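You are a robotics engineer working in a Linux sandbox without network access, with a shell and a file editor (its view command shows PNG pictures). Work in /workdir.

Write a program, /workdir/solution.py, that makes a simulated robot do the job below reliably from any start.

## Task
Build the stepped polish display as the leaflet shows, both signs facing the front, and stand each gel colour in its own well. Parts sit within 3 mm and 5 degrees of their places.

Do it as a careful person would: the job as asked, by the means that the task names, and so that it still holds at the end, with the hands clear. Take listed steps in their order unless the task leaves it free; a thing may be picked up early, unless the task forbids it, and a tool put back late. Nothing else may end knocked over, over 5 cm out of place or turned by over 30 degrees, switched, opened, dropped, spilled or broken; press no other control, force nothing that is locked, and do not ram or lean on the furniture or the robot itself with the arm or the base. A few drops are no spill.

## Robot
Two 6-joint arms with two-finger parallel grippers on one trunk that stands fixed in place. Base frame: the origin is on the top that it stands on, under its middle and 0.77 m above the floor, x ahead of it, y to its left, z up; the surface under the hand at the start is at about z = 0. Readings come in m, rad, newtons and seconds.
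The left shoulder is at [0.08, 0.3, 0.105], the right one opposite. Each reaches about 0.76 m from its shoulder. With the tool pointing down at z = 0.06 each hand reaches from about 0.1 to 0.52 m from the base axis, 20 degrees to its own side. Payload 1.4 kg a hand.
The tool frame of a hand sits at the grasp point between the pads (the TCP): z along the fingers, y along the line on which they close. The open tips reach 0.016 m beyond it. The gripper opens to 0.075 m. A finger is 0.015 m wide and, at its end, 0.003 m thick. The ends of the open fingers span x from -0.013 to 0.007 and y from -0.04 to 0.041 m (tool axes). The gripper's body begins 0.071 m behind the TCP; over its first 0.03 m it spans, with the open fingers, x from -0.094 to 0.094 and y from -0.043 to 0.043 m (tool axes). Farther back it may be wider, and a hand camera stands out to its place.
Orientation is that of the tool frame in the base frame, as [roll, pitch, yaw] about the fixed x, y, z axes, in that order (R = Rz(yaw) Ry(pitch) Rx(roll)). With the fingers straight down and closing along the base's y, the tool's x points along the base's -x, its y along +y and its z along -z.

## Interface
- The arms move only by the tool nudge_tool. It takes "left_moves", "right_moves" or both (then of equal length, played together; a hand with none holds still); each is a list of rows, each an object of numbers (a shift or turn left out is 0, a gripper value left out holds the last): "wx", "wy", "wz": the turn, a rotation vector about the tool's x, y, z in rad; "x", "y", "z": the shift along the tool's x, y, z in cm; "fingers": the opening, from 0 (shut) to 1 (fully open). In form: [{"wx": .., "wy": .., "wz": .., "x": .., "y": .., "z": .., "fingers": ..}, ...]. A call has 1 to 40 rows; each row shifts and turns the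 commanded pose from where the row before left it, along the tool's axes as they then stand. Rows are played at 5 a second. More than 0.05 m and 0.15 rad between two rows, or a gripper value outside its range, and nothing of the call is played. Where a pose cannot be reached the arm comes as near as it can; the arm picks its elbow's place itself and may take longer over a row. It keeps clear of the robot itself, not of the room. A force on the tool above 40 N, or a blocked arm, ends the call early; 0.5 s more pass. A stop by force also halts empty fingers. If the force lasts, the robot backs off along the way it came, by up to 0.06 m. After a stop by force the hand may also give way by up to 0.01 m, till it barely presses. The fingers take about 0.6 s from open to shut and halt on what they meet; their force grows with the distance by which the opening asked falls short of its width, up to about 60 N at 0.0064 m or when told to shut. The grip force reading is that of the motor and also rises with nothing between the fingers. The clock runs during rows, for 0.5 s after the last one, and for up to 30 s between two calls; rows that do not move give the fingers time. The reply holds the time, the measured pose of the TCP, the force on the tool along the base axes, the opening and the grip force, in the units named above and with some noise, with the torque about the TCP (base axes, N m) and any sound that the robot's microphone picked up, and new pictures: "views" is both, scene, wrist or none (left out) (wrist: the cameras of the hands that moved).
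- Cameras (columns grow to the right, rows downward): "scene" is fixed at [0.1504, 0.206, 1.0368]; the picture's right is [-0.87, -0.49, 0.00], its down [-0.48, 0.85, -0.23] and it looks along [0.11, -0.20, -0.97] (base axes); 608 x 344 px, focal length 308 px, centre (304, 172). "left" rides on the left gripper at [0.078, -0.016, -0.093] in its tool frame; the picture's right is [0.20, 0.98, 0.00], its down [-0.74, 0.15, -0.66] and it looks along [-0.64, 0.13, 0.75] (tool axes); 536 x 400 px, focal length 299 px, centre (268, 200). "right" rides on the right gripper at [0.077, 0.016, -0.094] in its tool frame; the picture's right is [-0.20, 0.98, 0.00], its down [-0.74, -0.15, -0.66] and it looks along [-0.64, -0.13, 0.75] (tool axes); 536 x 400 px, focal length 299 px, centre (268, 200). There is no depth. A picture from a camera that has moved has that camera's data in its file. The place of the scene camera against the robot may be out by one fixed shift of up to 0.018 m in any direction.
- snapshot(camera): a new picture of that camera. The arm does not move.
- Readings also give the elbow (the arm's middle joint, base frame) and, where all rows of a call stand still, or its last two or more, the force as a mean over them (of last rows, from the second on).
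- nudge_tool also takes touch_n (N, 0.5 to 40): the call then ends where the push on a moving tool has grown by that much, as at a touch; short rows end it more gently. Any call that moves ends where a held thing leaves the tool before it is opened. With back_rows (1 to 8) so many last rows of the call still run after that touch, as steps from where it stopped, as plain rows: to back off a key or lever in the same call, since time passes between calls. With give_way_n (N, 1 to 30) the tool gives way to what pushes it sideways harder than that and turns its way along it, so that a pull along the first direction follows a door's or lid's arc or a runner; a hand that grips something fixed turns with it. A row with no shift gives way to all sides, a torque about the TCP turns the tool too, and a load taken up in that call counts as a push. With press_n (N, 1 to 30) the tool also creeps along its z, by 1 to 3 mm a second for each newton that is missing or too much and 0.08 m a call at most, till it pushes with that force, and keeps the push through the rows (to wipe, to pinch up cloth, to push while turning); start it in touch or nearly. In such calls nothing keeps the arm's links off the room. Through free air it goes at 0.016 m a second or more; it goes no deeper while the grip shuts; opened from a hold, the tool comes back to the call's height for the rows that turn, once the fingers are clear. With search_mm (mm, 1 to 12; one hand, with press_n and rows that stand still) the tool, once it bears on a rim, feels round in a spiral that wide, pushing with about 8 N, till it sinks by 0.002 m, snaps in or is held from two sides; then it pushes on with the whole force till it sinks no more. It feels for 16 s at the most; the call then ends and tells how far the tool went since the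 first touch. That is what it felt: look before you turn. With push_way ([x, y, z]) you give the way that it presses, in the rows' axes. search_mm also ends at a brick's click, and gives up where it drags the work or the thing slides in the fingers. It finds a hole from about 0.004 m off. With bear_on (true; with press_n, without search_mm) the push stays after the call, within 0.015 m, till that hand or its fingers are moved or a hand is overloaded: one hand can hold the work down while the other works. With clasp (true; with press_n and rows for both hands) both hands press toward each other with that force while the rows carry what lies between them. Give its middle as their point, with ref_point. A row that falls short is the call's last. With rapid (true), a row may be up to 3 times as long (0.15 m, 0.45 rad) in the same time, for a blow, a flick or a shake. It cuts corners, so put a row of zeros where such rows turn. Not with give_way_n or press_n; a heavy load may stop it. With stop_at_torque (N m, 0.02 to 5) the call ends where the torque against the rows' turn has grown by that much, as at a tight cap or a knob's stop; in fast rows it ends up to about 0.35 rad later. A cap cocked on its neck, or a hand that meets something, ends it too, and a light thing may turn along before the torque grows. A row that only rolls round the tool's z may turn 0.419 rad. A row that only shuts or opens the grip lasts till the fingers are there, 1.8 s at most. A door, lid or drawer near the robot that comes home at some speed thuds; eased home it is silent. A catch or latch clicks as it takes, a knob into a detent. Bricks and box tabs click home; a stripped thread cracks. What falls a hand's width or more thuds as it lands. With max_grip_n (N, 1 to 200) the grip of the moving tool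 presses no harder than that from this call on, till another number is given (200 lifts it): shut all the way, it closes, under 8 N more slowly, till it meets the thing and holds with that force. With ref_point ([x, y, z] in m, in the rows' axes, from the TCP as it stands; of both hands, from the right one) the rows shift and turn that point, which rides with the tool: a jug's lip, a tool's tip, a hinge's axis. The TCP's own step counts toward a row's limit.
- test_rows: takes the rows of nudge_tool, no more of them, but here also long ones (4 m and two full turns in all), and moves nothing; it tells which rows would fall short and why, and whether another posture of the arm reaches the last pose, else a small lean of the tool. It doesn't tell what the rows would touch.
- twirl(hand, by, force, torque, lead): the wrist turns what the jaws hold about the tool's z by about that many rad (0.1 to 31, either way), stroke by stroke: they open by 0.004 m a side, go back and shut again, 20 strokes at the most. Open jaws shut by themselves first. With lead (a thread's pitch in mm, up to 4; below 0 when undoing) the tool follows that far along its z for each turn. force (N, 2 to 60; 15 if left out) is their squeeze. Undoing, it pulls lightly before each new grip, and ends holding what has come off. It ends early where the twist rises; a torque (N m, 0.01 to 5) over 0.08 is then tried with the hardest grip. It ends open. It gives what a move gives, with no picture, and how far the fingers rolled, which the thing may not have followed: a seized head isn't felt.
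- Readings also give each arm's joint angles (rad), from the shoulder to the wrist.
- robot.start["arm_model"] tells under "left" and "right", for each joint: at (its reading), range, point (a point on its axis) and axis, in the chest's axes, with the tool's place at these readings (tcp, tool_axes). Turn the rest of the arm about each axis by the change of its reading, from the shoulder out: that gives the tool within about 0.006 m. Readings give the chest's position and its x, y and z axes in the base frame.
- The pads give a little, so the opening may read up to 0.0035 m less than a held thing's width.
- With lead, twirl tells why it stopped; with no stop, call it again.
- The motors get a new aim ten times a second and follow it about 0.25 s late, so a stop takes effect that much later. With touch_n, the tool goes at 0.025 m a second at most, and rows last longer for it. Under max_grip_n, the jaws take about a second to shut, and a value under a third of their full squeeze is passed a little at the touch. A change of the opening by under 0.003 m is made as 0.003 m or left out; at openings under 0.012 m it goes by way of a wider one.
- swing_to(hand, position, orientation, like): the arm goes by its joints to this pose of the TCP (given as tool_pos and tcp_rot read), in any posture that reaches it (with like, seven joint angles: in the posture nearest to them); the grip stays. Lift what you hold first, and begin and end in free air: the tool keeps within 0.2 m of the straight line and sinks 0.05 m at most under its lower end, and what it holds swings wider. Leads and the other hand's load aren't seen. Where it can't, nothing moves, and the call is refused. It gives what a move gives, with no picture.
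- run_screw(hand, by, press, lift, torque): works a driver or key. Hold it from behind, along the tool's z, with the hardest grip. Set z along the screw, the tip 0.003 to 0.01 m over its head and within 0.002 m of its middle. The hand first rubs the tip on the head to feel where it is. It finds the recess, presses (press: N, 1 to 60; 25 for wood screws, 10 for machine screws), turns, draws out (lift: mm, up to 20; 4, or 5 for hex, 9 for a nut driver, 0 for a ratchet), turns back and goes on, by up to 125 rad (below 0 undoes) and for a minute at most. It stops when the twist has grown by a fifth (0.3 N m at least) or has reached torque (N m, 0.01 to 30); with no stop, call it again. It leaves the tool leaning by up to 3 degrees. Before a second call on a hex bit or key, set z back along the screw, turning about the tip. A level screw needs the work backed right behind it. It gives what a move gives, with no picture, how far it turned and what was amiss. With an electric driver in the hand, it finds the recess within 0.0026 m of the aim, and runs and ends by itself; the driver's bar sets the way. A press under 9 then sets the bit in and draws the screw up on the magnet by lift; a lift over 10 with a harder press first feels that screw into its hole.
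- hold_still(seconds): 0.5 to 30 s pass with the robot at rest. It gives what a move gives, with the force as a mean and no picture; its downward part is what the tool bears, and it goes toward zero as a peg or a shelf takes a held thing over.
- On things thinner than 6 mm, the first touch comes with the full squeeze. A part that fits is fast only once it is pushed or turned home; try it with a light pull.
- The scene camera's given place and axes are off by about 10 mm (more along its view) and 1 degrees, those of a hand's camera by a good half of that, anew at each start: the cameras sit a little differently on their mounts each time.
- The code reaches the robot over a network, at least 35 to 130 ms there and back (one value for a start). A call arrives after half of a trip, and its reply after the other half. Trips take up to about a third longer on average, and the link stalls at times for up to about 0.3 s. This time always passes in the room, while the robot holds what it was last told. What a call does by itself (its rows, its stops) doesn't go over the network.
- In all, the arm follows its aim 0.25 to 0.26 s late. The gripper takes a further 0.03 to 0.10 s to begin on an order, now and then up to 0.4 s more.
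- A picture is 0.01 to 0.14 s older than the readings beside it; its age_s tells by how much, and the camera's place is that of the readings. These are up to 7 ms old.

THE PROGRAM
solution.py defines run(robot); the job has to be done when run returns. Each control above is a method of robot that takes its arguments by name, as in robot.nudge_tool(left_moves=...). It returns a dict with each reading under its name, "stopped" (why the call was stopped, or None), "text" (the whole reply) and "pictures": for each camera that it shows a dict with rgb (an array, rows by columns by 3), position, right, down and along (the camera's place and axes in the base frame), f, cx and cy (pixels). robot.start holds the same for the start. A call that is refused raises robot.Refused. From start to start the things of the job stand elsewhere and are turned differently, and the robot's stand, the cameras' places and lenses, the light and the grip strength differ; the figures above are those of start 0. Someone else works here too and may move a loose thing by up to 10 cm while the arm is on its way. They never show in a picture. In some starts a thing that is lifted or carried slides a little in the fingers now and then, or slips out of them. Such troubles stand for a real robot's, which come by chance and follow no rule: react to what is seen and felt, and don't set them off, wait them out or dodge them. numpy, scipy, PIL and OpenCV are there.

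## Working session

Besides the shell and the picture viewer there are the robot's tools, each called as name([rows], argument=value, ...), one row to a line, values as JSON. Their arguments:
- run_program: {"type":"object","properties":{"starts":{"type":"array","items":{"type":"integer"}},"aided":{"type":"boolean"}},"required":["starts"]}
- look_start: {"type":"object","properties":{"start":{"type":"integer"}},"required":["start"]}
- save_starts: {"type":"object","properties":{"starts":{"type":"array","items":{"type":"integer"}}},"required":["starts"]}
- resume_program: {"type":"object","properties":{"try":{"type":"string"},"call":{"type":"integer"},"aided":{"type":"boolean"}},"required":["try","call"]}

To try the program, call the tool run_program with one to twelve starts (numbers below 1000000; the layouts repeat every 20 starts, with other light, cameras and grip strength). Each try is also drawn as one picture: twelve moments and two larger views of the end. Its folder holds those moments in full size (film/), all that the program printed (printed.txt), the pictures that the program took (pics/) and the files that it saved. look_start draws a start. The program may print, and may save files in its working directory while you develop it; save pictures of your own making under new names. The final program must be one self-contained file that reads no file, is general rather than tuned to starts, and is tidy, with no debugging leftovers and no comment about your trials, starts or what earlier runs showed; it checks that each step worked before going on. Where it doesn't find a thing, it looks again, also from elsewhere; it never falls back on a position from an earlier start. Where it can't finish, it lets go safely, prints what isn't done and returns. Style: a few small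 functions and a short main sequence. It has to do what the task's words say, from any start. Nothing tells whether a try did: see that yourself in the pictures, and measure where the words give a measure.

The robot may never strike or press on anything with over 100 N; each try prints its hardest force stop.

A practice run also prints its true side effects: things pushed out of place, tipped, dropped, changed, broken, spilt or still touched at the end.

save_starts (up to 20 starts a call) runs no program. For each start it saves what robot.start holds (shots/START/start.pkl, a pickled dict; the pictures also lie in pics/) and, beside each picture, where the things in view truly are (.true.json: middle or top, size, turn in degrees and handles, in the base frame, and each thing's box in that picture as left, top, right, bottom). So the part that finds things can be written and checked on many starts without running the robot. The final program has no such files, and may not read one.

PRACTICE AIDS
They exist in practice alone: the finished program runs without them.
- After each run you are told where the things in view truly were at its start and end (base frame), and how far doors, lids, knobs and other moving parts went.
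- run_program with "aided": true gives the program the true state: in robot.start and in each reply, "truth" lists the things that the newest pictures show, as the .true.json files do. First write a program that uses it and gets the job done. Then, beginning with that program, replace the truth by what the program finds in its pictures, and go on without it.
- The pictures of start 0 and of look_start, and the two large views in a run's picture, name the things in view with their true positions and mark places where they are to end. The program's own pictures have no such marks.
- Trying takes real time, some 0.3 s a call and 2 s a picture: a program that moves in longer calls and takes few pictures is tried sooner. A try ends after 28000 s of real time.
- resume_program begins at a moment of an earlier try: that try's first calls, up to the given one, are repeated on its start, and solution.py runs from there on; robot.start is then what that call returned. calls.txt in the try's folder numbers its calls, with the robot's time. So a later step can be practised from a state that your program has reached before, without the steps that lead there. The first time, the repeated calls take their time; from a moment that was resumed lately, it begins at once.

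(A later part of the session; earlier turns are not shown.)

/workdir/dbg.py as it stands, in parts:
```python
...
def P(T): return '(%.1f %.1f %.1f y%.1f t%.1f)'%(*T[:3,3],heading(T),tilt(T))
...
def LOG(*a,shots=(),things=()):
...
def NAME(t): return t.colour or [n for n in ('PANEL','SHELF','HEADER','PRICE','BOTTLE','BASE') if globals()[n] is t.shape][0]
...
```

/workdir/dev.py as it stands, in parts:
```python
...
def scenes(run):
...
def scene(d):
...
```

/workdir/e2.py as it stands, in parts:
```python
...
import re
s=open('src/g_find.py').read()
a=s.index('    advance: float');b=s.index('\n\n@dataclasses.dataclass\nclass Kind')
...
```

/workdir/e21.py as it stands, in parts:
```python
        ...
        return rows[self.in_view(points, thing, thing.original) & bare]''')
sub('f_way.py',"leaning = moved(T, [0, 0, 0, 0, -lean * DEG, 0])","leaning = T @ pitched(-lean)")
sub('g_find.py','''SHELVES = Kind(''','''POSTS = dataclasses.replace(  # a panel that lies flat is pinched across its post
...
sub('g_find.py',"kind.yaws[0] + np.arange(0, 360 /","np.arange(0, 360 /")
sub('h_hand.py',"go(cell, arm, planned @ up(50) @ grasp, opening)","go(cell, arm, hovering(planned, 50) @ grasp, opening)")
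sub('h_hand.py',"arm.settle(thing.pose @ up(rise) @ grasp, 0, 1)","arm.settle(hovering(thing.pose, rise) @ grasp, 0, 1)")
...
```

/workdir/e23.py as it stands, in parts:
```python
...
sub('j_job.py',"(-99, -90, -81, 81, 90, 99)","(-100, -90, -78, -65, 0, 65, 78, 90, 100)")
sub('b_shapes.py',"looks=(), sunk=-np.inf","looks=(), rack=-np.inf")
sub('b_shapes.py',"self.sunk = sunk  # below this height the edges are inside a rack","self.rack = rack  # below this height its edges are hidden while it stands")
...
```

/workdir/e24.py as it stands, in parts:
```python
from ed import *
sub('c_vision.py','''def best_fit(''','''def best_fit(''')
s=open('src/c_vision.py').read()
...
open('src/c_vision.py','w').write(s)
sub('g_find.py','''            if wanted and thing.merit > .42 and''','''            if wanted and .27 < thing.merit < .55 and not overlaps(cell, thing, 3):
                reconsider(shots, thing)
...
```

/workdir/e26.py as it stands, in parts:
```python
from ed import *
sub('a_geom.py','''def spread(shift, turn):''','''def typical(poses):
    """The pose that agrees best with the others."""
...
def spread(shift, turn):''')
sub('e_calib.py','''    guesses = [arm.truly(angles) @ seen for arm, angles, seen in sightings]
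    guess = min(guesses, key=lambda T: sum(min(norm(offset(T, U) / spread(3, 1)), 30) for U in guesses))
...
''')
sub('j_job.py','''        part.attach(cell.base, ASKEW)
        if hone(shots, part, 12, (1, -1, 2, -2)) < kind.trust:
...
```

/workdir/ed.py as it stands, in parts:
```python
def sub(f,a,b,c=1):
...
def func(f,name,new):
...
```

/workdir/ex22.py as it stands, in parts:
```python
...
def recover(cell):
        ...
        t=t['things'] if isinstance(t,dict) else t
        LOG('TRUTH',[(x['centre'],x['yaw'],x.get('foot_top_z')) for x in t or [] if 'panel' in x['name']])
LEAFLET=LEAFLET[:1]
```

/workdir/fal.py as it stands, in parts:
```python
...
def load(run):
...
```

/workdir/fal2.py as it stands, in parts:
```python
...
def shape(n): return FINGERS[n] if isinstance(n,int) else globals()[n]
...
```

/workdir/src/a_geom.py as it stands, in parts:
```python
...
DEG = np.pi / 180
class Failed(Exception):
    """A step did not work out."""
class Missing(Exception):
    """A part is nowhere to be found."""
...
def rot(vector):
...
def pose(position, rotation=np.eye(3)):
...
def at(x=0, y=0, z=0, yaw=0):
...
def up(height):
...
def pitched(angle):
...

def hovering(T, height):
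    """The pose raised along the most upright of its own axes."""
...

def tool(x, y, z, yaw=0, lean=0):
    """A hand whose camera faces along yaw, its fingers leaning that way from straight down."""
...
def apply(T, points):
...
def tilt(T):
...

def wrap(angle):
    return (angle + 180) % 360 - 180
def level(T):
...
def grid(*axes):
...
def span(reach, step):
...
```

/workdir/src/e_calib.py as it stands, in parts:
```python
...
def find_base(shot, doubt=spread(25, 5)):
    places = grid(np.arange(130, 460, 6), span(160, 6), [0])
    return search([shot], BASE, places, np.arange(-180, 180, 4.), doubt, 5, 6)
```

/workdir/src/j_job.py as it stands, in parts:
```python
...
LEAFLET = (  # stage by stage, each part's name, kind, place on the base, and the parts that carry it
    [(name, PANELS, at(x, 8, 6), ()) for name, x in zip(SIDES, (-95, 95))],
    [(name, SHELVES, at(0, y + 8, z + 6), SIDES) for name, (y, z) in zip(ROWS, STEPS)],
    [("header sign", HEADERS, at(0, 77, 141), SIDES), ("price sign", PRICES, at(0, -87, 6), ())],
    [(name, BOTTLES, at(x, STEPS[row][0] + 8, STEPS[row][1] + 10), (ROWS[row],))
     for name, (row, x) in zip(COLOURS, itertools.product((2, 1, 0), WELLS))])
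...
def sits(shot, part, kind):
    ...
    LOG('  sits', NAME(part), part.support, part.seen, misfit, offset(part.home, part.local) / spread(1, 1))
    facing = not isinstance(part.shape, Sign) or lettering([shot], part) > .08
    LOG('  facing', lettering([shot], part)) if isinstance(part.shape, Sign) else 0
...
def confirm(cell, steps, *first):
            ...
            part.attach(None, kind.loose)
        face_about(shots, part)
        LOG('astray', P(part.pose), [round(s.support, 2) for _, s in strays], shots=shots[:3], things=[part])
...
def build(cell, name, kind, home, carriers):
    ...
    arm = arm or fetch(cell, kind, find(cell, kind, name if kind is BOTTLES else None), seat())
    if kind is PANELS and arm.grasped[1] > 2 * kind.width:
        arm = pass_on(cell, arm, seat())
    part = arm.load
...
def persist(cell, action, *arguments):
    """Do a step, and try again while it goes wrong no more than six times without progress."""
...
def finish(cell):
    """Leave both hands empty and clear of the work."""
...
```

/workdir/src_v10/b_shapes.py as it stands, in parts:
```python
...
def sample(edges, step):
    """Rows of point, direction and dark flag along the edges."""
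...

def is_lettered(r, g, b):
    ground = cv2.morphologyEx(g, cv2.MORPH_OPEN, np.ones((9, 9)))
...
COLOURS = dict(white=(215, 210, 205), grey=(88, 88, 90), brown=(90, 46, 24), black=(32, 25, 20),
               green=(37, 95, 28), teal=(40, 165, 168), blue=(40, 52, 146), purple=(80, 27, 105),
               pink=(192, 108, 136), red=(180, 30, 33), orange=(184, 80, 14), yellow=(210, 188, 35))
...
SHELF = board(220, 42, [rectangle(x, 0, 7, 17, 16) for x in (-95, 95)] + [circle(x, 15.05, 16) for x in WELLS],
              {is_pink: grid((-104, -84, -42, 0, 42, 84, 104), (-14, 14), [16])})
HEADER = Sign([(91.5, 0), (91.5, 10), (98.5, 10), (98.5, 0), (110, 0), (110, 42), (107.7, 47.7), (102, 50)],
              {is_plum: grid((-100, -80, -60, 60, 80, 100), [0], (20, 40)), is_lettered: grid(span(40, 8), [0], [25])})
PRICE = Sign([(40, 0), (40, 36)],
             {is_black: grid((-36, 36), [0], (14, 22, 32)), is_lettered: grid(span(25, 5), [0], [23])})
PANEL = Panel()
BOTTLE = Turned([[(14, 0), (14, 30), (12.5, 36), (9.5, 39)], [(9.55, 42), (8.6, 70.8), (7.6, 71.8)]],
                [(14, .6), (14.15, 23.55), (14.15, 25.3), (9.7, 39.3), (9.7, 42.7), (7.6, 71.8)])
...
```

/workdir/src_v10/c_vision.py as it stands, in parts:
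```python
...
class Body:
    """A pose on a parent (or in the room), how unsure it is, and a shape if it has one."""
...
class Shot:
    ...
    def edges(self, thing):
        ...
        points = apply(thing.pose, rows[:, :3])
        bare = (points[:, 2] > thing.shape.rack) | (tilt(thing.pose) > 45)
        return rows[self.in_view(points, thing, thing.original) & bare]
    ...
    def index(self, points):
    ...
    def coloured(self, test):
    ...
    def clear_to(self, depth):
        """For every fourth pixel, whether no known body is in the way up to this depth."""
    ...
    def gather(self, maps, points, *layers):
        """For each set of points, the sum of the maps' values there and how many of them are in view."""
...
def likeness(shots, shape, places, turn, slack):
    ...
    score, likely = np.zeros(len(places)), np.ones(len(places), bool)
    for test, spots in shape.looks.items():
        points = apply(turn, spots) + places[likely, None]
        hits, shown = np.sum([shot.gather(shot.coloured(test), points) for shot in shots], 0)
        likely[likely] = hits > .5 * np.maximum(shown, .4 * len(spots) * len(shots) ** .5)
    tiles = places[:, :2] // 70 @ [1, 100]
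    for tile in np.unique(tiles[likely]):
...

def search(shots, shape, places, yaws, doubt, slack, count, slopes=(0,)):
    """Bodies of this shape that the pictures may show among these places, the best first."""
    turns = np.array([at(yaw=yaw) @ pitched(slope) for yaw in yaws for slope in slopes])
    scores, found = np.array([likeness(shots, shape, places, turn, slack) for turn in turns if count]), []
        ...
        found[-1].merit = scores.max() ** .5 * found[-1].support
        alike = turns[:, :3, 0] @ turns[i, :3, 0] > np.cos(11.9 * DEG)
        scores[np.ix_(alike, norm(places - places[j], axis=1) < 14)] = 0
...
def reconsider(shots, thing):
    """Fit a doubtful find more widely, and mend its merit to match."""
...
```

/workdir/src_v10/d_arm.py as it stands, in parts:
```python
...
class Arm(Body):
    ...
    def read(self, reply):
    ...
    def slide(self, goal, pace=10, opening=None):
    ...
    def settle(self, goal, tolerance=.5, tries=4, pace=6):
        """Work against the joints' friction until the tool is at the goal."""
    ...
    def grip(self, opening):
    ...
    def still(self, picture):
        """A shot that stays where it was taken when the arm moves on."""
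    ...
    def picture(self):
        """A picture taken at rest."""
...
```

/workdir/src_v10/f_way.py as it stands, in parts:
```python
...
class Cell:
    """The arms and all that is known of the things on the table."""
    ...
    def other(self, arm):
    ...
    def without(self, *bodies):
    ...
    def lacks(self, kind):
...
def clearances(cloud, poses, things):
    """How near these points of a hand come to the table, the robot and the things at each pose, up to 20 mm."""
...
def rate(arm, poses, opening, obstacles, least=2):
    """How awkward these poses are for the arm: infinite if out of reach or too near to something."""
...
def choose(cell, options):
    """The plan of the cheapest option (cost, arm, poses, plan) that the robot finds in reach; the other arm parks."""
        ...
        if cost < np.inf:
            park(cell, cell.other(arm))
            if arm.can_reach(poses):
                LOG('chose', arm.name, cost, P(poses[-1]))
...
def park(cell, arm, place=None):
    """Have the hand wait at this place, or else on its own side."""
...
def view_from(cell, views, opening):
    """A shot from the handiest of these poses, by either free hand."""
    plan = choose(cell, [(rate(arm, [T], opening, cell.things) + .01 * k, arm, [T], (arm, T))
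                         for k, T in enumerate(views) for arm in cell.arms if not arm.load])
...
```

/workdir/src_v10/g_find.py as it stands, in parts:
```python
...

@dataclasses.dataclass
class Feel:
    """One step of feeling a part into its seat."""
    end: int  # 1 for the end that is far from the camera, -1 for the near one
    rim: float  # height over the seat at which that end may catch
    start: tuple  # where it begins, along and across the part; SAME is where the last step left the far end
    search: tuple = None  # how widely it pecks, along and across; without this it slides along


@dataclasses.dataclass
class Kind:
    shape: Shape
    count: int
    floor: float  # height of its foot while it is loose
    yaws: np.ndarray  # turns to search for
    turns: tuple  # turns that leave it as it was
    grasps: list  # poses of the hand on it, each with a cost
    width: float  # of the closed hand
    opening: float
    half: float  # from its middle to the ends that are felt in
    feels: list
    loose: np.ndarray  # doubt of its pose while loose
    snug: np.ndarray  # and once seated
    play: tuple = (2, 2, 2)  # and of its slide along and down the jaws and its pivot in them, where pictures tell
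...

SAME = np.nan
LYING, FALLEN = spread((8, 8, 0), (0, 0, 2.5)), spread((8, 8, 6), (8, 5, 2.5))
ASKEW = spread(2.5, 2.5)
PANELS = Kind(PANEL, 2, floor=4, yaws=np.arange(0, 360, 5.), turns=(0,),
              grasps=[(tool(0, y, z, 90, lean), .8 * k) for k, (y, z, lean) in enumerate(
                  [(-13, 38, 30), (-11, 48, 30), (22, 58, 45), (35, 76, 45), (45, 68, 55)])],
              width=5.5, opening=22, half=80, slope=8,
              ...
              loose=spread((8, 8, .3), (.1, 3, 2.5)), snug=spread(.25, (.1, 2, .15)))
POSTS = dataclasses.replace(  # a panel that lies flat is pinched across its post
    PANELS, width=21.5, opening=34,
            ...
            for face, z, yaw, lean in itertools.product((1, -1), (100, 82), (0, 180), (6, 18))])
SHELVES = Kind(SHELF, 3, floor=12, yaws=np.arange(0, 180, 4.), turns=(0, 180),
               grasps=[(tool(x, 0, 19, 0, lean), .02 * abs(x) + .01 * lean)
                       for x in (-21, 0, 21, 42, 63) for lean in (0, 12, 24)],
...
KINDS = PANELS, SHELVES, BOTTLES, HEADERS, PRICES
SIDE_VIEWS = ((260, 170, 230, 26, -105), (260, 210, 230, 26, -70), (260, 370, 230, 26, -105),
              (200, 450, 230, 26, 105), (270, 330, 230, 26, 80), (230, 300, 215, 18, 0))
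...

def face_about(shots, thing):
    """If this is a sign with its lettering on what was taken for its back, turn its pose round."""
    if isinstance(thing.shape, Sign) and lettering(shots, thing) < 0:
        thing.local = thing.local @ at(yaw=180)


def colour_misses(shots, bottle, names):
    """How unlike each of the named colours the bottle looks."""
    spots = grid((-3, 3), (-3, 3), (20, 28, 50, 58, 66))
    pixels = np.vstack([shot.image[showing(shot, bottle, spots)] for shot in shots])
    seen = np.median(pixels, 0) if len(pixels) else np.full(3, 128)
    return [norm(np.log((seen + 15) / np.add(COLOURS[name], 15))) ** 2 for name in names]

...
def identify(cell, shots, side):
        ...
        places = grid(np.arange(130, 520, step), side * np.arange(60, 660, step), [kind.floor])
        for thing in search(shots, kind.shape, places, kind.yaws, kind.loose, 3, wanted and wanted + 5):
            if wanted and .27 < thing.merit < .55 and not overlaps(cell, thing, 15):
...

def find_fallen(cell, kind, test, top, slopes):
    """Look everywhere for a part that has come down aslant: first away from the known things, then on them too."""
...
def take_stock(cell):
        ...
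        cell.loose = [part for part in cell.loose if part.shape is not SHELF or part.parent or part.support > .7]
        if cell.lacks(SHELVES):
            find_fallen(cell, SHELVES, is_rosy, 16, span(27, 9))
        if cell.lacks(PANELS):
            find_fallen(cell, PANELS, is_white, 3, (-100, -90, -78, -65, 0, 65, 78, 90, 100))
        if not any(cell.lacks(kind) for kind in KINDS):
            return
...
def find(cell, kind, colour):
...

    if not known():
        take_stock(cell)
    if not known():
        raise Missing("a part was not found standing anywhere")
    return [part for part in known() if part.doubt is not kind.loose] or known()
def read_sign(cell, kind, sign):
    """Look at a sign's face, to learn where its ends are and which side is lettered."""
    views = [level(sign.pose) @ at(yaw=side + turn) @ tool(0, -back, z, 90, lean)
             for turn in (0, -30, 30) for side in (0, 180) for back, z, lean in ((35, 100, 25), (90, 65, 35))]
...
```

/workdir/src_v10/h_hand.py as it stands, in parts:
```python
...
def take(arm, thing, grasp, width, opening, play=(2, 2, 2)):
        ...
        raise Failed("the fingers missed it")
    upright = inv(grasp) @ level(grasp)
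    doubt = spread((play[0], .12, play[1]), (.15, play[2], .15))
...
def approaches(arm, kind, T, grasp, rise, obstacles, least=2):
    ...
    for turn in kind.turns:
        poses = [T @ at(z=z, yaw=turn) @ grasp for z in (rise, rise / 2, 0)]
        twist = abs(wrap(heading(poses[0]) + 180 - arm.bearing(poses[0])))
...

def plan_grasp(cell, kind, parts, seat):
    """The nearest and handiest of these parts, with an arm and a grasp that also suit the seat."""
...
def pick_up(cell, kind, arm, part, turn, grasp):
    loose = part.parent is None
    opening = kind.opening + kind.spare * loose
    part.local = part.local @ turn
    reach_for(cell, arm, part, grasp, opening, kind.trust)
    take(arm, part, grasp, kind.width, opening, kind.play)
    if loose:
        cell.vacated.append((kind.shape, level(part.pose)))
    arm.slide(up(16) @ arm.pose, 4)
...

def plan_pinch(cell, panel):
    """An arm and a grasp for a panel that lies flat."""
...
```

```bash
cd /workdir; cat > e27.py <<'E'
from ed import *
sub('a_geom.py','''def hovering(T, height):''','''def rolled(angle):
    return pose([0, 0, 0], rot([angle * DEG, 0, 0]))


def hovering(T, height):''')
# search
sub('c_vision.py','''    for test, spots in shape.looks.items():
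        points = apply(turn, spots) + places[likely, None]
        hits, shown = np.sum([shot.gather(shot.coloured(test), points) for shot in shots], 0)
        likely[likely] = hits > .5 * np.maximum(shown, .4 * len(spots) * len(shots) ** .5)
''','''    face_down = turn[2, 1] > .5
    for test, spots in shape.looks.items():
        if not (face_down and test is is_lettered):
            points = apply(turn, spots) + places[likely, None]
            hits, shown = np.sum([shot.gather(shot.coloured(test), points) for shot in shots], 0)
            likely[likely] = hits > .5 * np.maximum(shown, .4 * len(spots) * len(shots) ** .5)
''')
sub('c_vision.py','count, slopes=(0,)):','count, ways=(np.eye(4),)):')
sub('c_vision.py','[at(yaw=yaw) @ pitched(slope) for yaw in yaws for slope in slopes]','[at(yaw=yaw) @ way for yaw in yaws for way in ways]')
sub('c_vision.py','''alike = turns[:, :3, 0] @ turns[i, :3, 0] > np.cos(11.9 * DEG)''','''alike = ((turns * turns[i]).sum(1)[:, [0, 2]] > [np.cos(11.9 * DEG), 0]).all(1)''')
sub('b_shapes.py','''def is_lettered(r, g, b):''','''def unlike(colour, pixels):
    """How far these pixels are from a named colour."""
    return norm(np.log((pixels + 15) / np.add(COLOURS[colour], 15)), axis=-1) ** 2


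def is_lettered(r, g, b):''')
# kinds
s=open('src/g_find.py').read()
a=s.index('POSTS = dataclasses');b=s.index('SHELVES = Kind')
open('src/g_find.py','w').write(s[:a]+s[b:])
sub('g_find.py','''SAME = np.nan''','''@dataclasses.dataclass
class Fall:
    """How a part may lie once it has fallen, and how it is taken from there."""
    test: object  # of its colour
    ways: list  # its poses, but for turns and shifts
    heights: tuple
    kind: Kind = None


def pinched(kind, width, grasps):
    """The kind as it is taken while it lies on its side."""
    return dataclasses.replace(kind, grasps=grasps, width=width, opening=width + 12.5, spare=0, play=(2, 2, 2))


def fallen_sign(kind, test, height, end):
    """A sign that lies flat is pinched across its height, near one end."""
    grasps = [(up(height / 2) @ rolled(face) @ at(yaw=yaw) @ tool(end, 0, 12.5, turn, lean), .05 * lean + .01 * turn)
              for face, yaw, turn, lean in itertools.product((90, -90), (0, 180), (0, 180), (6, 18))]
    ways = [pitched(slope) @ rolled(roll) @ up(-height / 2) for slope in span(14, 7) for roll in (72, 90, 108)]
    return Fall(test, ways, (2, 8, 14, 20, 28), pinched(kind, height - .5, grasps))


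SAME = np.nan''')
sub('g_find.py','''SIDE_VIEWS = ''','''FALLS = {
    SHELF: Fall(is_rosy, [pitched(slope) @ up(-16) for slope in span(27, 9)], range(16, 126, 12)),
    PANEL: Fall(is_white, [pitched(slope) for slope in (-100, -90, -78, -65, 0, 65, 78, 90, 100)], (3, 11, 19, 31),
                pinched(PANELS, 21.5, [  # across its post
                    (pitched(-90 * face) @ tool(z * face, 69, 12, yaw, lean), .05 * lean)
                    for face, z, yaw, lean in itertools.product((1, -1), (100, 82), (0, 180), (6, 18))])),
    HEADER: fallen_sign(HEADERS, is_plum, 50, 60),
    PRICE: fallen_sign(PRICES, is_black, 36, 30),
    BOTTLE: Fall(None, [pitched(slope) @ up(-20) for slope in (0, 75, 90, 105)], range(14, 110, 8),
                 pinched(BOTTLES, 16.5, [(tool(-7, 0, 62, 0, 65), 0), (tool(-7, 0, 62, 180, -55), 0)]))}
SIDE_VIEWS = ''')
func('g_find.py','lettering','''
def contrast(shot, sign, heights):
    """Whether the side of a sign that the shot shows is printed at these heights (positive) or bare (negative)."""
    side = np.sign(apply(inv(sign.pose), shot.camera.pose[:3, 3])[1])
    face = shot.image[showing(shot, sign, grid(span(30, 1.5), [2 * side], np.arange(*heights, 1.5)))]
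    if len(face) <= 150:
        return 0
    dark, bright = np.percentile(face[:, 1], (20, 92)) + 10
    return np.log(bright / dark / 2.4)


def lettering(shots, sign):
    """Positive where the pictures show lettering on the sign's front or none on its back, else negative."""
    eyes = [apply(inv(sign.pose), shot.camera.pose[:3, 3]) for shot in shots]
    return -sum(contrast(shot, sign, (18, 32)) * eye[1] / norm(eye) for shot, eye in zip(shots, eyes))
''')
func('g_find.py','face_about','''
def face_about(shots, thing):
    """If this is a sign, turn its pose round until its lettering is on its front and in its upper half."""
    if thing.shape is PRICE and tilt(thing.pose) > 15:
        if sum(contrast(shot, thing, (2, 14)) - contrast(shot, thing, (23, 35)) for shot in shots) > 0:
            thing.local = thing.local @ up(36) @ pitched(180)
    if isinstance(thing.shape, Sign) and lettering(shots, thing) < 0:
        thing.local = thing.local @ at(yaw=180)
''')
sub('g_find.py','''[norm(np.log((seen + 15) / np.add(COLOURS[name], 15))) ** 2 for name in names]''','''[unlike(name, seen) for name in names]''')
func('g_find.py','find_fallen','''
def find_fallen(cell, kind, colour=None):
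    """Look everywhere for a part that has come down aslant: first away from the known things, then on them too."""
    fall, wanted = FALLS[kind.shape], 1 if colour else cell.lacks(kind)
    test = fall.test or (lambda *channels: unlike(colour, np.dstack(channels)) < .4)
    views, yaws = MIDDLE_VIEWS + SIDE_VIEWS[2:], np.arange(0, 180 if kind is SHELVES else 360, 6)
    shots = [arm.still(arm.picture()) for arm in cell.arms for _ in viewpoints(cell, arm, views)]
    places = grid(np.arange(50, 460, 9), span(500, 9), fall.heights)
    for shot in shots:
        shot.blockers += cell.without(cell.base)
    for depth in (900, 170):
        for shot in shots:
            shot.free = shot.clear_to(depth)
        hits, shown = np.sum([shot.gather(shot.coloured(test), places[:, None]) for shot in shots], 0)
        for part in search(shots, kind.shape, places[hits > .6 * shown], yaws, FALLEN, 5, 8, fall.ways):
            if part.merit > .3:
                reconsider(shots, part)
            if part.merit > .3 and part.support > .78 and not overlaps(cell, part, -1):
                face_about(shots, part)
                part.local, part.colour = up(sunk(cell, part)) @ part.local, colour
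                cell.loose.append(part)
                wanted -= 1
            LOG('fallen', depth, len(shots), P(part.pose), part.merit, part.support, part.seen, shots=shots[:3], things=[part])
            if not wanted:
                return
''')
sub('g_find.py','''        if cell.lacks(SHELVES):
            find_fallen(cell, SHELVES, is_rosy, 16, span(27, 9))
        if cell.lacks(PANELS):
            find_fallen(cell, PANELS, is_white, 3, (-100, -90, -78, -65, 0, 65, 78, 90, 100))
''','''        for kind in filter(cell.lacks, (SHELVES, PANELS)):
            find_fallen(cell, kind)
''')
sub('g_find.py','''    if not known():
        raise Missing("a part was not found standing anywhere")''','''    if not known():
        find_fallen(cell, kind, colour)
    if not known():
        raise Missing("a part was not found anywhere")''')
sub('g_find.py','''    views = [level(sign.pose) @ at(yaw=side + turn)''','''    views = [sign.pose @ at(yaw=side + turn)''')
# way
sub('f_way.py','''            park(cell, cell.other(arm))
            if arm.can_reach''','''            if not cell.other(arm).load:
                park(cell, cell.other(arm))
            if arm.can_reach''')
sub('f_way.py','''    plan = choose(cell, [(rate(arm, [T], opening, cell.things) + .01 * k, arm, [T], (arm, T))''','''    obstacles = cell.things + [body for arm in cell.arms if arm.load for body in arm.gripper]
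    plan = choose(cell, [(rate(arm, [T], opening, obstacles) + .01 * k, arm, [T], (arm, T))''')
# hand
sub('h_hand.py','upright = inv(grasp) @ level(grasp)','upright = pitched(np.arctan2(arm.pose[2, 0], arm.pose[2, 2]) / DEG)')
sub('h_hand.py','[T @ at(z=z, yaw=turn) @ grasp for z in','[hovering(T @ at(yaw=turn), z) @ grasp for z in')
func('h_hand.py','plan_grasp','''
def suited(arm, kind, seat, obstacles):
    """The grasps with which this arm can bring a part to the seat, each with its cost."""
    for grasp, cost in kind.grasps:
        cost += min(way[0] for way in approaches(arm, kind, seat, grasp, kind.depth + 20, obstacles))
        if cost < np.inf:
            yield grasp, cost


def plan_grasp(cell, kind, parts, seat):
    """The nearest and handiest of these parts, with an arm and a grasp that also suit the seat."""
    for arm in sorted(cell.arms, key=lambda arm: -arm.side * parts[0].pose[1, 3]):
        plan = choose(cell, [(cost + own + .02 * part.pose[0, 3], arm, poses, (arm, part, turn, grasp))
                             for grasp, cost in suited(arm, kind, seat, cell.without(*parts)) for part in parts
                             for own, _, poses, turn in approaches(arm, kind, part.pose, grasp, 50, cell.without(part))])
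        if plan:
            return plan
''')
sub('h_hand.py','''    loose = part.parent is None
    opening = kind.opening + kind.spare * loose
''','''    opening, in_order = kind.opening + kind.spare * (part.parent is None), part.doubt is kind.loose
''')
sub('h_hand.py','''    if loose:
        cell.vacated''','''    if in_order:
        cell.vacated''')
func('h_hand.py','meeting','''
def meeting(cell, giver, kind, part, pinch, seat):
    """The cost, the part's pose and the other hand's grasp that are best for passing on a part pinched like this."""
    taker, obstacles, options = cell.other(giver), cell.without(part), [(np.inf, None, None)]
    grasps, axis = list(suited(taker, kind, seat, obstacles)), np.cross([0, 0, 1], pinch[:3, 2].round())
    for *place, slope in grid((150, 220, 280), span(160, 80), (110, 150, 200), range(0, 360, 20), (22, 42)):
        T = at(*place) @ pose([0, 0, 0], rot(slope * DEG * axis))
        cost = rate(giver, [T @ pinch], FALLS[kind.shape].kind.opening, obstacles) + place[2] / 500
        if cost < np.inf and min(clearances(kind.shape.cloud, [T], obstacles)) > 15:
            hand = [Body(T @ pinch @ inv(giver.pose) @ body.pose, shape=body.shape) for body in giver.gripper]
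            options += [(cost + own + rate(taker, [T @ up(50) @ grasp, T @ grasp], kind.opening, obstacles + hand),
                         T, grasp) for grasp, own in grasps]
    return min(options, key=lambda option: option[0])
''')
func('h_hand.py','plan_pinch','''
def plan_pinch(cell, kind, part, seat):
    """An arm and a grasp for a part that lies flat."""
    options, flat = [], FALLS[kind.shape].kind
    for arm, (pinch, cost) in itertools.product(cell.arms, flat.grasps):
        poses = [hovering(part.pose, rise) @ pinch for rise in (50, 25, 7)]
        cost += rate(arm, poses, flat.opening, cell.without(part))
        if cost < np.inf:
            cost += meeting(cell, arm, kind, part, pinch, seat)[0]
            options.append((cost, arm, poses, (arm, part, np.eye(4), pinch)))
    return choose(cell, options)


def hold_out(cell, giver, kind, seat):
    """Bring a pinched part to where the other hand can take it; gives the grasp for that."""
    cost, T, grasp = meeting(cell, giver, kind, giver.load, inv(giver.load.pose) @ giver.pose, seat)
    LOG('meeting', cost, T if T is None else P(T))
    if cost == np.inf:
        raise Failed("the hands cannot meet")
    park(cell, cell.other(giver))
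    go(cell, giver, holding(giver, T))
    see_load(cell, giver)
    giver.settle(holding(giver, T), 2, 2)
    return grasp
''')
func('h_hand.py','pass_on','''
def pass_on(cell, giver, kind, seat):
    """Hold a pinched part up for the other hand, which takes it by its faces; gives that hand."""
    taker, part = cell.other(giver), giver.load
    grasp = hold_out(cell, giver, kind, seat)
    if kind is PRICES and (inv(part.pose) @ giver.pose)[1, 3] > 0:  # its back does not tell which edge is the top
        read_sign(cell, kind, part)
        grasp = hold_out(cell, giver, kind, seat)
    part.doubt = ASKEW
    reach_for(cell, taker, part, grasp, kind.opening + kind.spare, kind.trust)
    take(taker, part, grasp, kind.width, kind.opening + kind.spare, kind.play)
    taker.grasped = (seat @ up(10) @ grasp, *taker.grasped[1:])
    giver.load = None
    giver.grip(giver.grasped[2])
    giver.slide(giver.pose @ up(-40), 6)
    park(cell, giver)
    see_load(cell, taker)
    return taker
''')
func('h_hand.py','fetch','''
def rearrange(cell, kind, part, seat):
    """Stand a part that is awkward to take somewhere else; gives a plan to take it from there."""
    for spot in free_spots(cell, kind, part):
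        way = FALLS[kind.shape].kind if lies(part) else kind
        move = plan_grasp(cell, way, [part], spot)
        if move:
            set_down(cell, pick_up(cell, way, *move), kind, [spot])
            plan = plan_grasp(cell, kind, [part], seat)
            if plan:
                return plan


def fetch(cell, kind, parts, seat):
    """Pick up one of these parts for the seat; gives the arm."""
    part = parts[0]
    if lies(part) and kind is not BOTTLES:
        kind, plan = FALLS[kind.shape].kind, plan_pinch(cell, kind, part, seat)
    else:
        if isinstance(kind.shape, Sign) and part.parent is None:
            read_sign(cell, kind, part)
        plan = not lies(part) and plan_grasp(cell, kind, parts, seat) or rearrange(cell, kind, part, seat)
    if not plan:
        raise Failed("no grasp fits")
    return pick_up(cell, kind, *plan)
''')
sub('a_geom.py','''def wrap(angle):''','''def lies(thing):
    return tilt(thing.pose) > 45


def wrap(angle):''')
sub('c_vision.py','(tilt(thing.pose) > 45)','lies(thing)')
sub('j_job.py','''    if kind is PANELS and arm.grasped[1] > 2 * kind.width:
        arm = pass_on(cell, arm, seat())''','''    if arm.grasped[1] > kind.width + 10:
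        arm = pass_on(cell, arm, kind, seat())''')
E
python3 e27.py; cat > ex26.py <<'E'

import random
_go=go;_dropped=set();_rng=random.Random()
def go(cell,arm,goal,opening=None):
    if arm.load and arm.load.shape in (HEADER,PRICE,BOTTLE) and NAME(arm.load) not in _dropped:
        _dropped.add(NAME(arm.load))
        play=arm.play
        def cut(path,opening=None):
            n=_rng.randint(3,min(len(path)-1,38))
            arm.play=play
            rows=arm.rows(path[:n]);rows[-2]['fingers']=.5
            arm.read(arm.robot.nudge_tool(**{arm.name+'_moves':rows[:40]}));arm.command=path[:n][:40][-1]
            LOG('DROP',NAME(arm.load),P(arm.load.pose),n,len(path))
            arm.grip(55)
            with contextlib.suppress(Failed): arm.play([up(25)@arm.command]*1);arm.play([up(25)@arm.command]*1)
            arm.grip(0)
            raise Failed('dropped')
        arm.play=cut
    return _go(cell,arm,goal,opening)
_ff=find_fallen
def find_fallen(cell,kind,colour=None):
    t=cell.left.robot.snapshot(camera='scene').get('truth')
    t=t['things'] if isinstance(t,dict) else t
    key=colour or {HEADER:'header',PRICE:'price',PANEL:'panel',SHELF:'shelf'}[kind.shape]
    LOG('TRUTH',key,[(x['centre'],x['yaw'],x.get('foot_top_z')) for x in t or [] if key in x['name']])
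    import time;t=time.time()
    _ff(cell,kind,colour)
    LOG('took',time.time()-t)
def run(robot):
    cell=Cell(robot)
    for f in (survey,take_stock,turn_base): persist(cell,f)
    for stage in LEAFLET[:2]: persist(cell,complete,stage)
    for step in LEAFLET[2]+_rng.sample([s for s in LEAFLET[3]],2):
        try: persist(cell,complete,[step]);LOG('RESULT',step[0],'ok')
        except (Failed,Missing,robot.Refused) as e:
            LOG('RESULT',step[0],'no:',e);finish(cell)
    finish(cell)
E
./build.sh ex26.py; cat > t17.py <<'E'
from fal import *
import time
def setup(run):
    cell,g=load(run);sc=scenes(run)
    d=[d for d in sc.values() if d['text']=='locate'];k=max(d[-8:],key=lambda d:d['bodies'][d['things'][0]][6])
    _,disp=scene(k);cell.base=disp[0];cell.built={i:b for i,b in enumerate(disp[1:])}
    n=int(d[-1]['file'].split('/')[-1].split('_')[0])
    for dd in sc.values():
        if dd['text']=='found' and dd['k']>d[-1]['k'] and dd['things'] and len(cell.loose)==0: cell.loose=scene(dd)[1]
    pics=[p for p in g if int(p['file'].split('/')[-1].split('_')[0])>=n and p['cam']!='scene']
    return cell,pics
for run,kind,col in (('057_start88',PRICES,None),('057_start78',BOTTLES,'pink')):
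    cell,pics=setup(run);pics=pics[:15]
    def viewpoints(cell,arm,views):
        for p in pics:
            if p['cam']==arm.name: arm.picture=lambda p=p:p;yield
    import dev;dev.viewpoints=viewpoints
    dev.LOG=lambda *a,**k:print(*a)
    t=time.time();find_fallen(cell,kind,col);print(time.time()-t,len(pics))
    part=cell.loose[-1];print(P(part.pose),part.pose[2,:3])
    for a in cell.arms: a.can_reach=lambda p:True
    dev.park=lambda *a:None
    t=time.time()
    if kind is PRICES: pl=plan_pinch(cell,kind,part,cell.base.pose@at(0,-87,6))
    else:
        for spot in free_spots(cell,kind,part): print(P(spot),plan_grasp(cell,FALLS[BOTTLE].kind,[part],spot) is not None)
    print(time.time()-t)
E
OMP_NUM_THREADS=1 python3 t17.py
```

```text
Still running in the background as job /tmp/bash_jobs.1000/d0e062124408 (pid 15590).
```

```bash
cat /tmp/bash_jobs.1000/d0e062124408/stdout /tmp/bash_jobs.1000/d0e062124408/stderr; ps aux | grep t17 | head -3; free -m
```

```text
agent    15620  0.0  0.0   4320  2644 ?        S    17:16   0:00 grep t17
               total        used        free      shared  buff/cache   available
Mem:            3984         764        3059          13         456        3220
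Swap:              0           0           0
```

```bash
kill -- -$(cat /tmp/bash_jobs.1000/d0e062124408/pid); cd /workdir; sed -i 's/^    dev.LOG=.*/&\n    _s=search\n    def s2(shots,shape,places,*a):\n        print(len(places),"places",np.percentile(places,[0,25,50,75,100],axis=0).T);sys.exit() if len(places)>1500 else 0\n        return _s(shots,shape,places,*a)\n    dev.search=s2/' t17.py; OMP_NUM_THREADS=1 timeout 200 python3 -u t17.py
```

```text
1367 places [[  50.  167.  266.  329.  455.]
 [-495. -288. -207.  135.  495.]
 [   2.    8.   14.   20.   28.]]
fallen 900 15 (291.0 325.7 14.4 y-93.8 t91.5) 0.759459676925446 0.9486356340288925 623
42.999736070632935 15
(291.0 325.7 14.4 y-93.8 t91.5) [ 0.01  1.   -0.03]
chose left -10.239839607484374 (270.6 297.3 33.9 y86.0 t173.1)
94.97592687606812
24368 places [[  50.  212.  365.  410.  455.]
 [-495. -261.    0.  279.  495.]
 [  14.   38.   62.   86.  102.]]
```

```bash
cd /workdir; cat > t18.py <<'E'
from dev import *
import collections
D=collections.defaultdict(list);BG=[]
for run in ['057_start%d'%s for s in (68,70,71,73,74,75,76,77,78,79)]+['056_start%d'%s for s in (60,62,63,64,65,66,67)]:
    sc=scenes(run)
    for k,d in sc.items():
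        if d['text']=='reach':
            sh,(t,)=scene(d)
            if t.shape is not BOTTLE or k-1 in sc and sc[k-1]['text']=='reach': continue
            px=sh.image[showing(sh,t,grid((-4,0,4),(-4,0,4),(8,14,18,32)))]
            D[t.colour].append(np.log((px+15)/np.add(COLOURS[t.colour],15)))
    d=[d for d in sc.values() if d['text']=='found'][0];BG.append(scene(d)[0].image[:250:4,::4].reshape(-1,3))
BG=np.vstack(BG);pickle.dump((dict(D),BG),open('bc.pkl','wb'))
def dist(l,w): m=l.mean(-1,keepdims=True);return ((l-m)**2).sum(-1)+w*m[...,0]**2
for c in COLOURS:
    bg=np.log((BG+15)/np.add(COLOURS[c],15));o=''
    for w in (3,.5,.15):
        med=np.array([np.percentile(dist(l,w),65) for l in D[c]]);t=np.sort(med)[-2]
        o+='  w%.2f thr %.3f bg %.2f'%(w,t,(dist(bg,w)<t).mean())
    print('%7s'%c,o)
E
OMP_NUM_THREADS=1 python3 t18.py
```

```text
  white   w3.00 thr 1.454 bg 0.61  w0.50 thr 0.300 bg 0.55  w0.15 thr 0.179 bg 0.55Traceback (most recent call last):
  File "/workdir/t18.py", line 18, in <module>
    med=np.array([np.percentile(dist(l,w),65) for l in D[c]]);t=np.sort(med)[-2]
                  ~~~~~~~~~~~~~^^^^^^^^^^^^^^
    return _quantile_unchecked(
        a, q, axis, out, overwrite_input, method, keepdims, weights)
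    return _ureduce(a,
                    func=_quantile_ureduce_func,
    ...<5 lines>...
                    overwrite_input=overwrite_input,
                    method=method)
    r = func(a, **kwargs)
    result = _quantile(arr,
                       quantiles=q,
    ...<2 lines>...
                       out=out,
                       weights=wgt)
    slices_having_nans = np.isnan(arr[-1, ...])
                                  ~~~^^^^^^^^^
IndexError: index -1 is out of bounds for axis 0 with size 0
```

```bash
cd /workdir; cat > t19.py <<'E'
from dev import *
D,BG=pickle.load(open('bc.pkl','rb'))
def dist(l,w): m=l.mean(-1,keepdims=True);return ((l-m)**2).sum(-1)+w*m[...,0]**2
for c in COLOURS:
    bg=np.log((BG+15)/np.add(COLOURS[c],15));o=''
    for w in (3,.5,.15):
        med=np.array([np.percentile(dist(l,w),60) for l in D[c] if len(l)>10]);t=np.sort(med)[-2]
        o+='  w%.2f med %.3f thr %.3f bg %.2f'%(w,np.median(med),t,(dist(bg,w)<t).mean())
    print('%7s'%c,o,np.median(np.vstack(D[c]),0))
E
OMP_NUM_THREADS=1 python3 t19.py
```

```text
  white   w3.00 med 0.522 thr 0.963 bg 0.55  w0.50 med 0.090 thr 0.171 bg 0.38  w0.15 med 0.028 thr 0.062 bg 0.26 [-0.33 -0.33 -0.35]
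   grey   w3.00 med 0.809 thr 1.551 bg 0.86  w0.50 med 0.145 thr 0.316 bg 0.77  w0.15 med 0.054 thr 0.105 bg 0.49 [-0.37 -0.43 -0.43]
  brown   w3.00 med 0.394 thr 0.577 bg 0.12  w0.50 med 0.106 thr 0.165 bg 0.03  w0.15 med 0.061 thr 0.102 bg 0.03 [ 0.03  0.   -0.2 ]
  black   w3.00 med 0.963 thr 1.366 bg 0.22  w0.50 med 0.274 thr 0.305 bg 0.22  w0.15 med 0.130 thr 0.162 bg 0.26 [-0.23 -0.22 -0.33]
  green   w3.00 med 0.404 thr 0.608 bg 0.13  w0.50 med 0.120 thr 0.146 bg 0.00  w0.15 med 0.071 thr 0.095 bg 0.00 [-0.1  -0.03 -0.07]
   teal   w3.00 med 0.510 thr 0.719 bg 0.01  w0.50 med 0.197 thr 0.285 bg 0.01  w0.15 med 0.161 thr 0.241 bg 0.01 [-0.17 -0.14 -0.17]
   blue   w3.00 med 0.885 thr 1.473 bg 0.29  w0.50 med 0.281 thr 0.338 bg 0.00  w0.15 med 0.143 thr 0.186 bg 0.00 [-0.34 -0.32 -0.3 ]
 purple   w3.00 med 0.582 thr 0.893 bg 0.21  w0.50 med 0.126 thr 0.233 bg 0.00  w0.15 med 0.058 thr 0.092 bg 0.00 [-0.12 -0.14 -0.19]
   pink   w3.00 med 0.328 thr 0.559 bg 0.63  w0.50 med 0.077 thr 0.108 bg 0.05  w0.15 med 0.029 thr 0.045 bg 0.01 [-0.17 -0.24 -0.26]
    red   w3.00 med 0.622 thr 1.141 bg 0.09  w0.50 med 0.196 thr 0.314 bg 0.00  w0.15 med 0.117 thr 0.179 bg 0.00 [-0.11 -0.25 -0.33]
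 orange   w3.00 med 0.178 thr 0.296 bg 0.00  w0.50 med 0.080 thr 0.112 bg 0.00  w0.15 med 0.059 thr 0.078 bg 0.00 [0.06 0.1  0.01]
 yellow   w3.00 med 0.309 thr 0.611 bg 0.07  w0.50 med 0.111 thr 0.212 bg 0.01  w0.15 med 0.086 thr 0.145 bg 0.01 [-0.09 -0.11 -0.29]
```

```bash
cd /workdir; cat > e28.py <<'E'
from ed import *
func('b_shapes.py','unlike','''
def hue_ratios(colour, pixels):
    return np.log((pixels + 15) / np.add(COLOURS[colour], 15))


def is_tinted(colour, *channels):
    ratios = hue_ratios(colour, np.dstack(channels))
    return (ratios.std(2) < .27) & (abs(ratios.mean(2) + .15) < .8)
''')
sub('g_find.py','[unlike(name, seen) for name in names]','[norm(hue_ratios(name, seen)) ** 2 for name in names]')
sub('g_find.py','''    test = fall.test or (lambda *channels: unlike(colour, np.dstack(channels)) < .4)
    views, yaws = MIDDLE_VIEWS + SIDE_VIEWS[2:], np.arange(0, 180 if kind is SHELVES else 360, 6)
''','''    test, views = functools.partial(fall.test, colour) if colour else fall.test, MIDDLE_VIEWS + SIDE_VIEWS[2:]
''')
sub('g_find.py','places[hits > .6 * shown], yaws,','places[hits > .6 * shown], fall.yaws,')
sub('g_find.py','''    heights: tuple
    kind: Kind = None''','''    heights: tuple
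    yaws: range
    kind: Kind = None''')
sub('g_find.py','(2, 8, 14, 20, 28), pinched','(2, 8, 14, 20, 28), range(0, 360, 6), pinched')
sub('g_find.py','range(16, 126, 12)),','range(16, 126, 12), range(0, 180, 6)),')
sub('g_find.py','''                pinched(PANELS, 21.5, [  #''','''                range(0, 360, 6), pinched(PANELS, 21.5, [  #''')
sub('g_find.py','''Fall(None, [pitched(slope) @ up(-20) for slope in (0, 75, 90, 105)], range(14, 110, 8),
                 pinched(''','''Fall(is_tinted, [pitched(slope) @ up(-20) for slope in (0, 75, 90, 105)], (14, 21, 29, 36),
                 range(0, 360, 12), pinched(''')
E
python3 e28.py; ./build.sh ex26.py; sed -i 's/;sys.exit() if len(places)>1500 else 0//; s/(.057_start88.,PRICES,None),\(.*\)):$/\1,):/' t17.py; OMP_NUM_THREADS=1 timeout 500 python3 -u t17.py
```

```text
14377 places [[  50.  194.  293.  383.  455.]
 [-495. -279.  -54.  297.  495.]
 [  14.   14.   29.   29.   36.]]
fallen 900 15 (286.1 -106.4 9.0 y0.3 t5.8) 0.28423252150814227 0.4148148148148148 675
fallen 900 15 (286.1 -106.4 9.0 y-179.7 t5.8) 0.28423251738668265 0.4148148148148148 675
fallen 900 15 (284.9 -106.4 9.2 y-119.4 t7.8) 0.28027001325006834 0.4074074074074074 675
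fallen 900 15 (284.9 -106.4 9.2 y60.6 t7.8) 0.2802700099827182 0.4074074074074074 675
fallen 900 15 (282.3 -107.8 3.6 y59.6 t3.6) 0.2733830516429073 0.39644970414201186 676
fallen 900 15 (282.3 -107.8 3.6 y-120.4 t3.6) 0.27338304840645966 0.39644970414201186 676
fallen 900 15 (285.5 -107.4 1.9 y-155.4 t5.6) 0.23725022193122558 0.3440702781844802 683
fallen 900 15 (285.5 -107.4 1.9 y24.6 t5.6) 0.23725021691055834 0.3440702781844802 683
15490 places [[  50.  194.  293.  383.  455.]
 [-495. -261.   -9.  279.  495.]
 [  14.   21.   29.   29.   36.]]
fallen 170 15 (284.9 -106.4 9.2 y-119.4 t7.8) 0.27960007064075587 0.4074074074074074 675
fallen 170 15 (284.9 -106.4 9.2 y60.6 t7.8) 0.27960006772743856 0.4074074074074074 675
fallen 170 15 (282.3 -107.8 3.6 y-120.4 t3.6) 0.27358144141471086 0.39644970414201186 676
fallen 170 15 (282.3 -107.8 3.6 y59.6 t3.6) 0.27358144141471086 0.39644970414201186 676
fallen 170 15 (284.5 -107.4 2.2 y72.7 t7.1) 0.245639084344515 0.35766423357664234 685
fallen 170 15 (284.5 -107.4 2.2 y-107.3 t7.1) 0.24563907932757312 0.35766423357664234 685
fallen 170 15 (285.5 -107.4 1.9 y-155.4 t5.6) 0.238452471918213 0.3440702781844802 683
fallen 170 15 (285.5 -107.4 1.9 y24.6 t5.6) 0.23845246718487476 0.3440702781844802 683
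478.698281288147 15
(188.2 -271.8 4.1 y0.0 t0.0) [0. 0. 1.]
chose left -2.172410755898059 (186.4 -265.0 66.1 y105.0 t115.0)
(115.6 97.7 0.0 y-90.6 t0.0) True
chose left -2.1809405799567116 (186.4 -265.0 66.1 y105.0 t115.0)
(115.0 32.7 0.0 y-90.6 t0.0) True
chose left -2.2330226418019725 (186.4 -265.0 66.1 y105.0 t115.0)
(114.3 -32.3 0.0 y-90.6 t0.0) True
7.460065603256226
```

```bash
cd /workdir; cat > e29.py <<'E'
from ed import *
func('b_shapes.py','is_tinted','''
def is_tinted(colour, *channels):
    """About this colour, and not in the midst of a plain area."""
    ratios = hue_ratios(colour, np.dstack(channels))
    busy = cv2.morphologyEx(ratios[..., 1], cv2.MORPH_GRADIENT, np.ones((27, 27))) > .6
    return busy & (ratios.std(2) < .27) & (abs(ratios.mean(2) + .15) < .8)
''')
sub('a_geom.py','''def hovering(T, height):''','''def turned(yaws, ways=(np.eye(4),)):
    return np.array([at(yaw=yaw) @ way for yaw in yaws for way in ways])


def hovering(T, height):''')
sub('c_vision.py','places, yaws, doubt, slack, count, ways=(np.eye(4),)):','places, turns, doubt, slack, count):')
sub('c_vision.py','''    turns = np.array([at(yaw=yaw) @ way for yaw in yaws for way in ways])
''','')
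sub('e_calib.py','np.arange(-180, 180, 4.)','turned(range(-180, 180, 4))')
sub('g_find.py','places, kind.yaws,','places, turned(kind.yaws),')
sub('g_find.py','fall.yaws, FALLEN, 5, 8, fall.ways)','fall.ways, FALLEN, 5, 8)')
sub('g_find.py','''    yaws: range
''','')
sub('g_find.py','ways: list  # its poses, but for turns and shifts','ways: np.ndarray  # its poses, but for a shift')
sub('g_find.py','Fall(test, ways, (2, 8, 14, 20, 28), range(0, 360, 6), pinched','Fall(test, turned(range(0, 360, 6), ways), (2, 8, 14, 20, 28), pinched')
s=open('src/g_find.py').read()
a=s.index('FALLS = {');b=s.index('SIDE_VIEWS = ')
open('src/g_find.py','w').write(s[:a]+'''FALLS = {
    SHELF: Fall(is_rosy, turned(range(0, 180, 6), map(pitched, span(27, 9))) @ up(-16), range(16, 126, 12)),
    PANEL: Fall(is_white, turned(range(0, 360, 6), map(pitched, (-100, -90, -78, -65, 0, 65, 78, 90, 100))),
                (3, 11, 19, 31), pinched(PANELS, 21.5, [  # across its post
                    (pitched(-90 * face) @ tool(z * face, 69, 12, yaw, lean), .05 * lean)
                    for face, z, yaw, lean in itertools.product((1, -1), (100, 82), (0, 180), (6, 18))])),
    HEADER: fallen_sign(HEADERS, is_plum, 50, 60),
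    PRICE: fallen_sign(PRICES, is_black, 36, 30),
    BOTTLE: Fall(is_tinted, np.r_[turned([0]), turned(range(0, 360, 12), map(pitched, (75, 90, 105)))] @ up(-20),
                 (14, 21, 29, 36), pinched(BOTTLES, 16.5, [(tool(-7, 0, 62, 0, 65), 0), (tool(-7, 0, 62, 180, -55), 0)]))}
'''+s[b:])
sub('a_geom.py','for yaw in yaws for way in ways])','for yaw, way in itertools.product(yaws, ways)])')
E
python3 e29.py; ./build.sh ex26.py; OMP_NUM_THREADS=1 timeout 500 python3 -u t17.py | cut -c1-100 | head -24
```

```text
5768 places [[  50.    176.    275.    356.    455.  ]
 [-495.   -378.   -207.    146.25  495.  ]
 [  14.     14.     21.     29.     36.  ]]
fallen 900 15 (227.0 -105.3 14.7 y10.7 t91.4) 0.5162111914689037 0.7828467153284672 548
101.22247815132141 15
(227.0 -105.3 14.7 y10.7 t91.4) [-1.   -0.   -0.02]
(115.6 97.7 0.0 y-90.6 t0.0) False
(115.0 32.7 0.0 y-90.6 t0.0) False
(114.3 -32.3 0.0 y-90.6 t0.0) False
7.298831939697266
```

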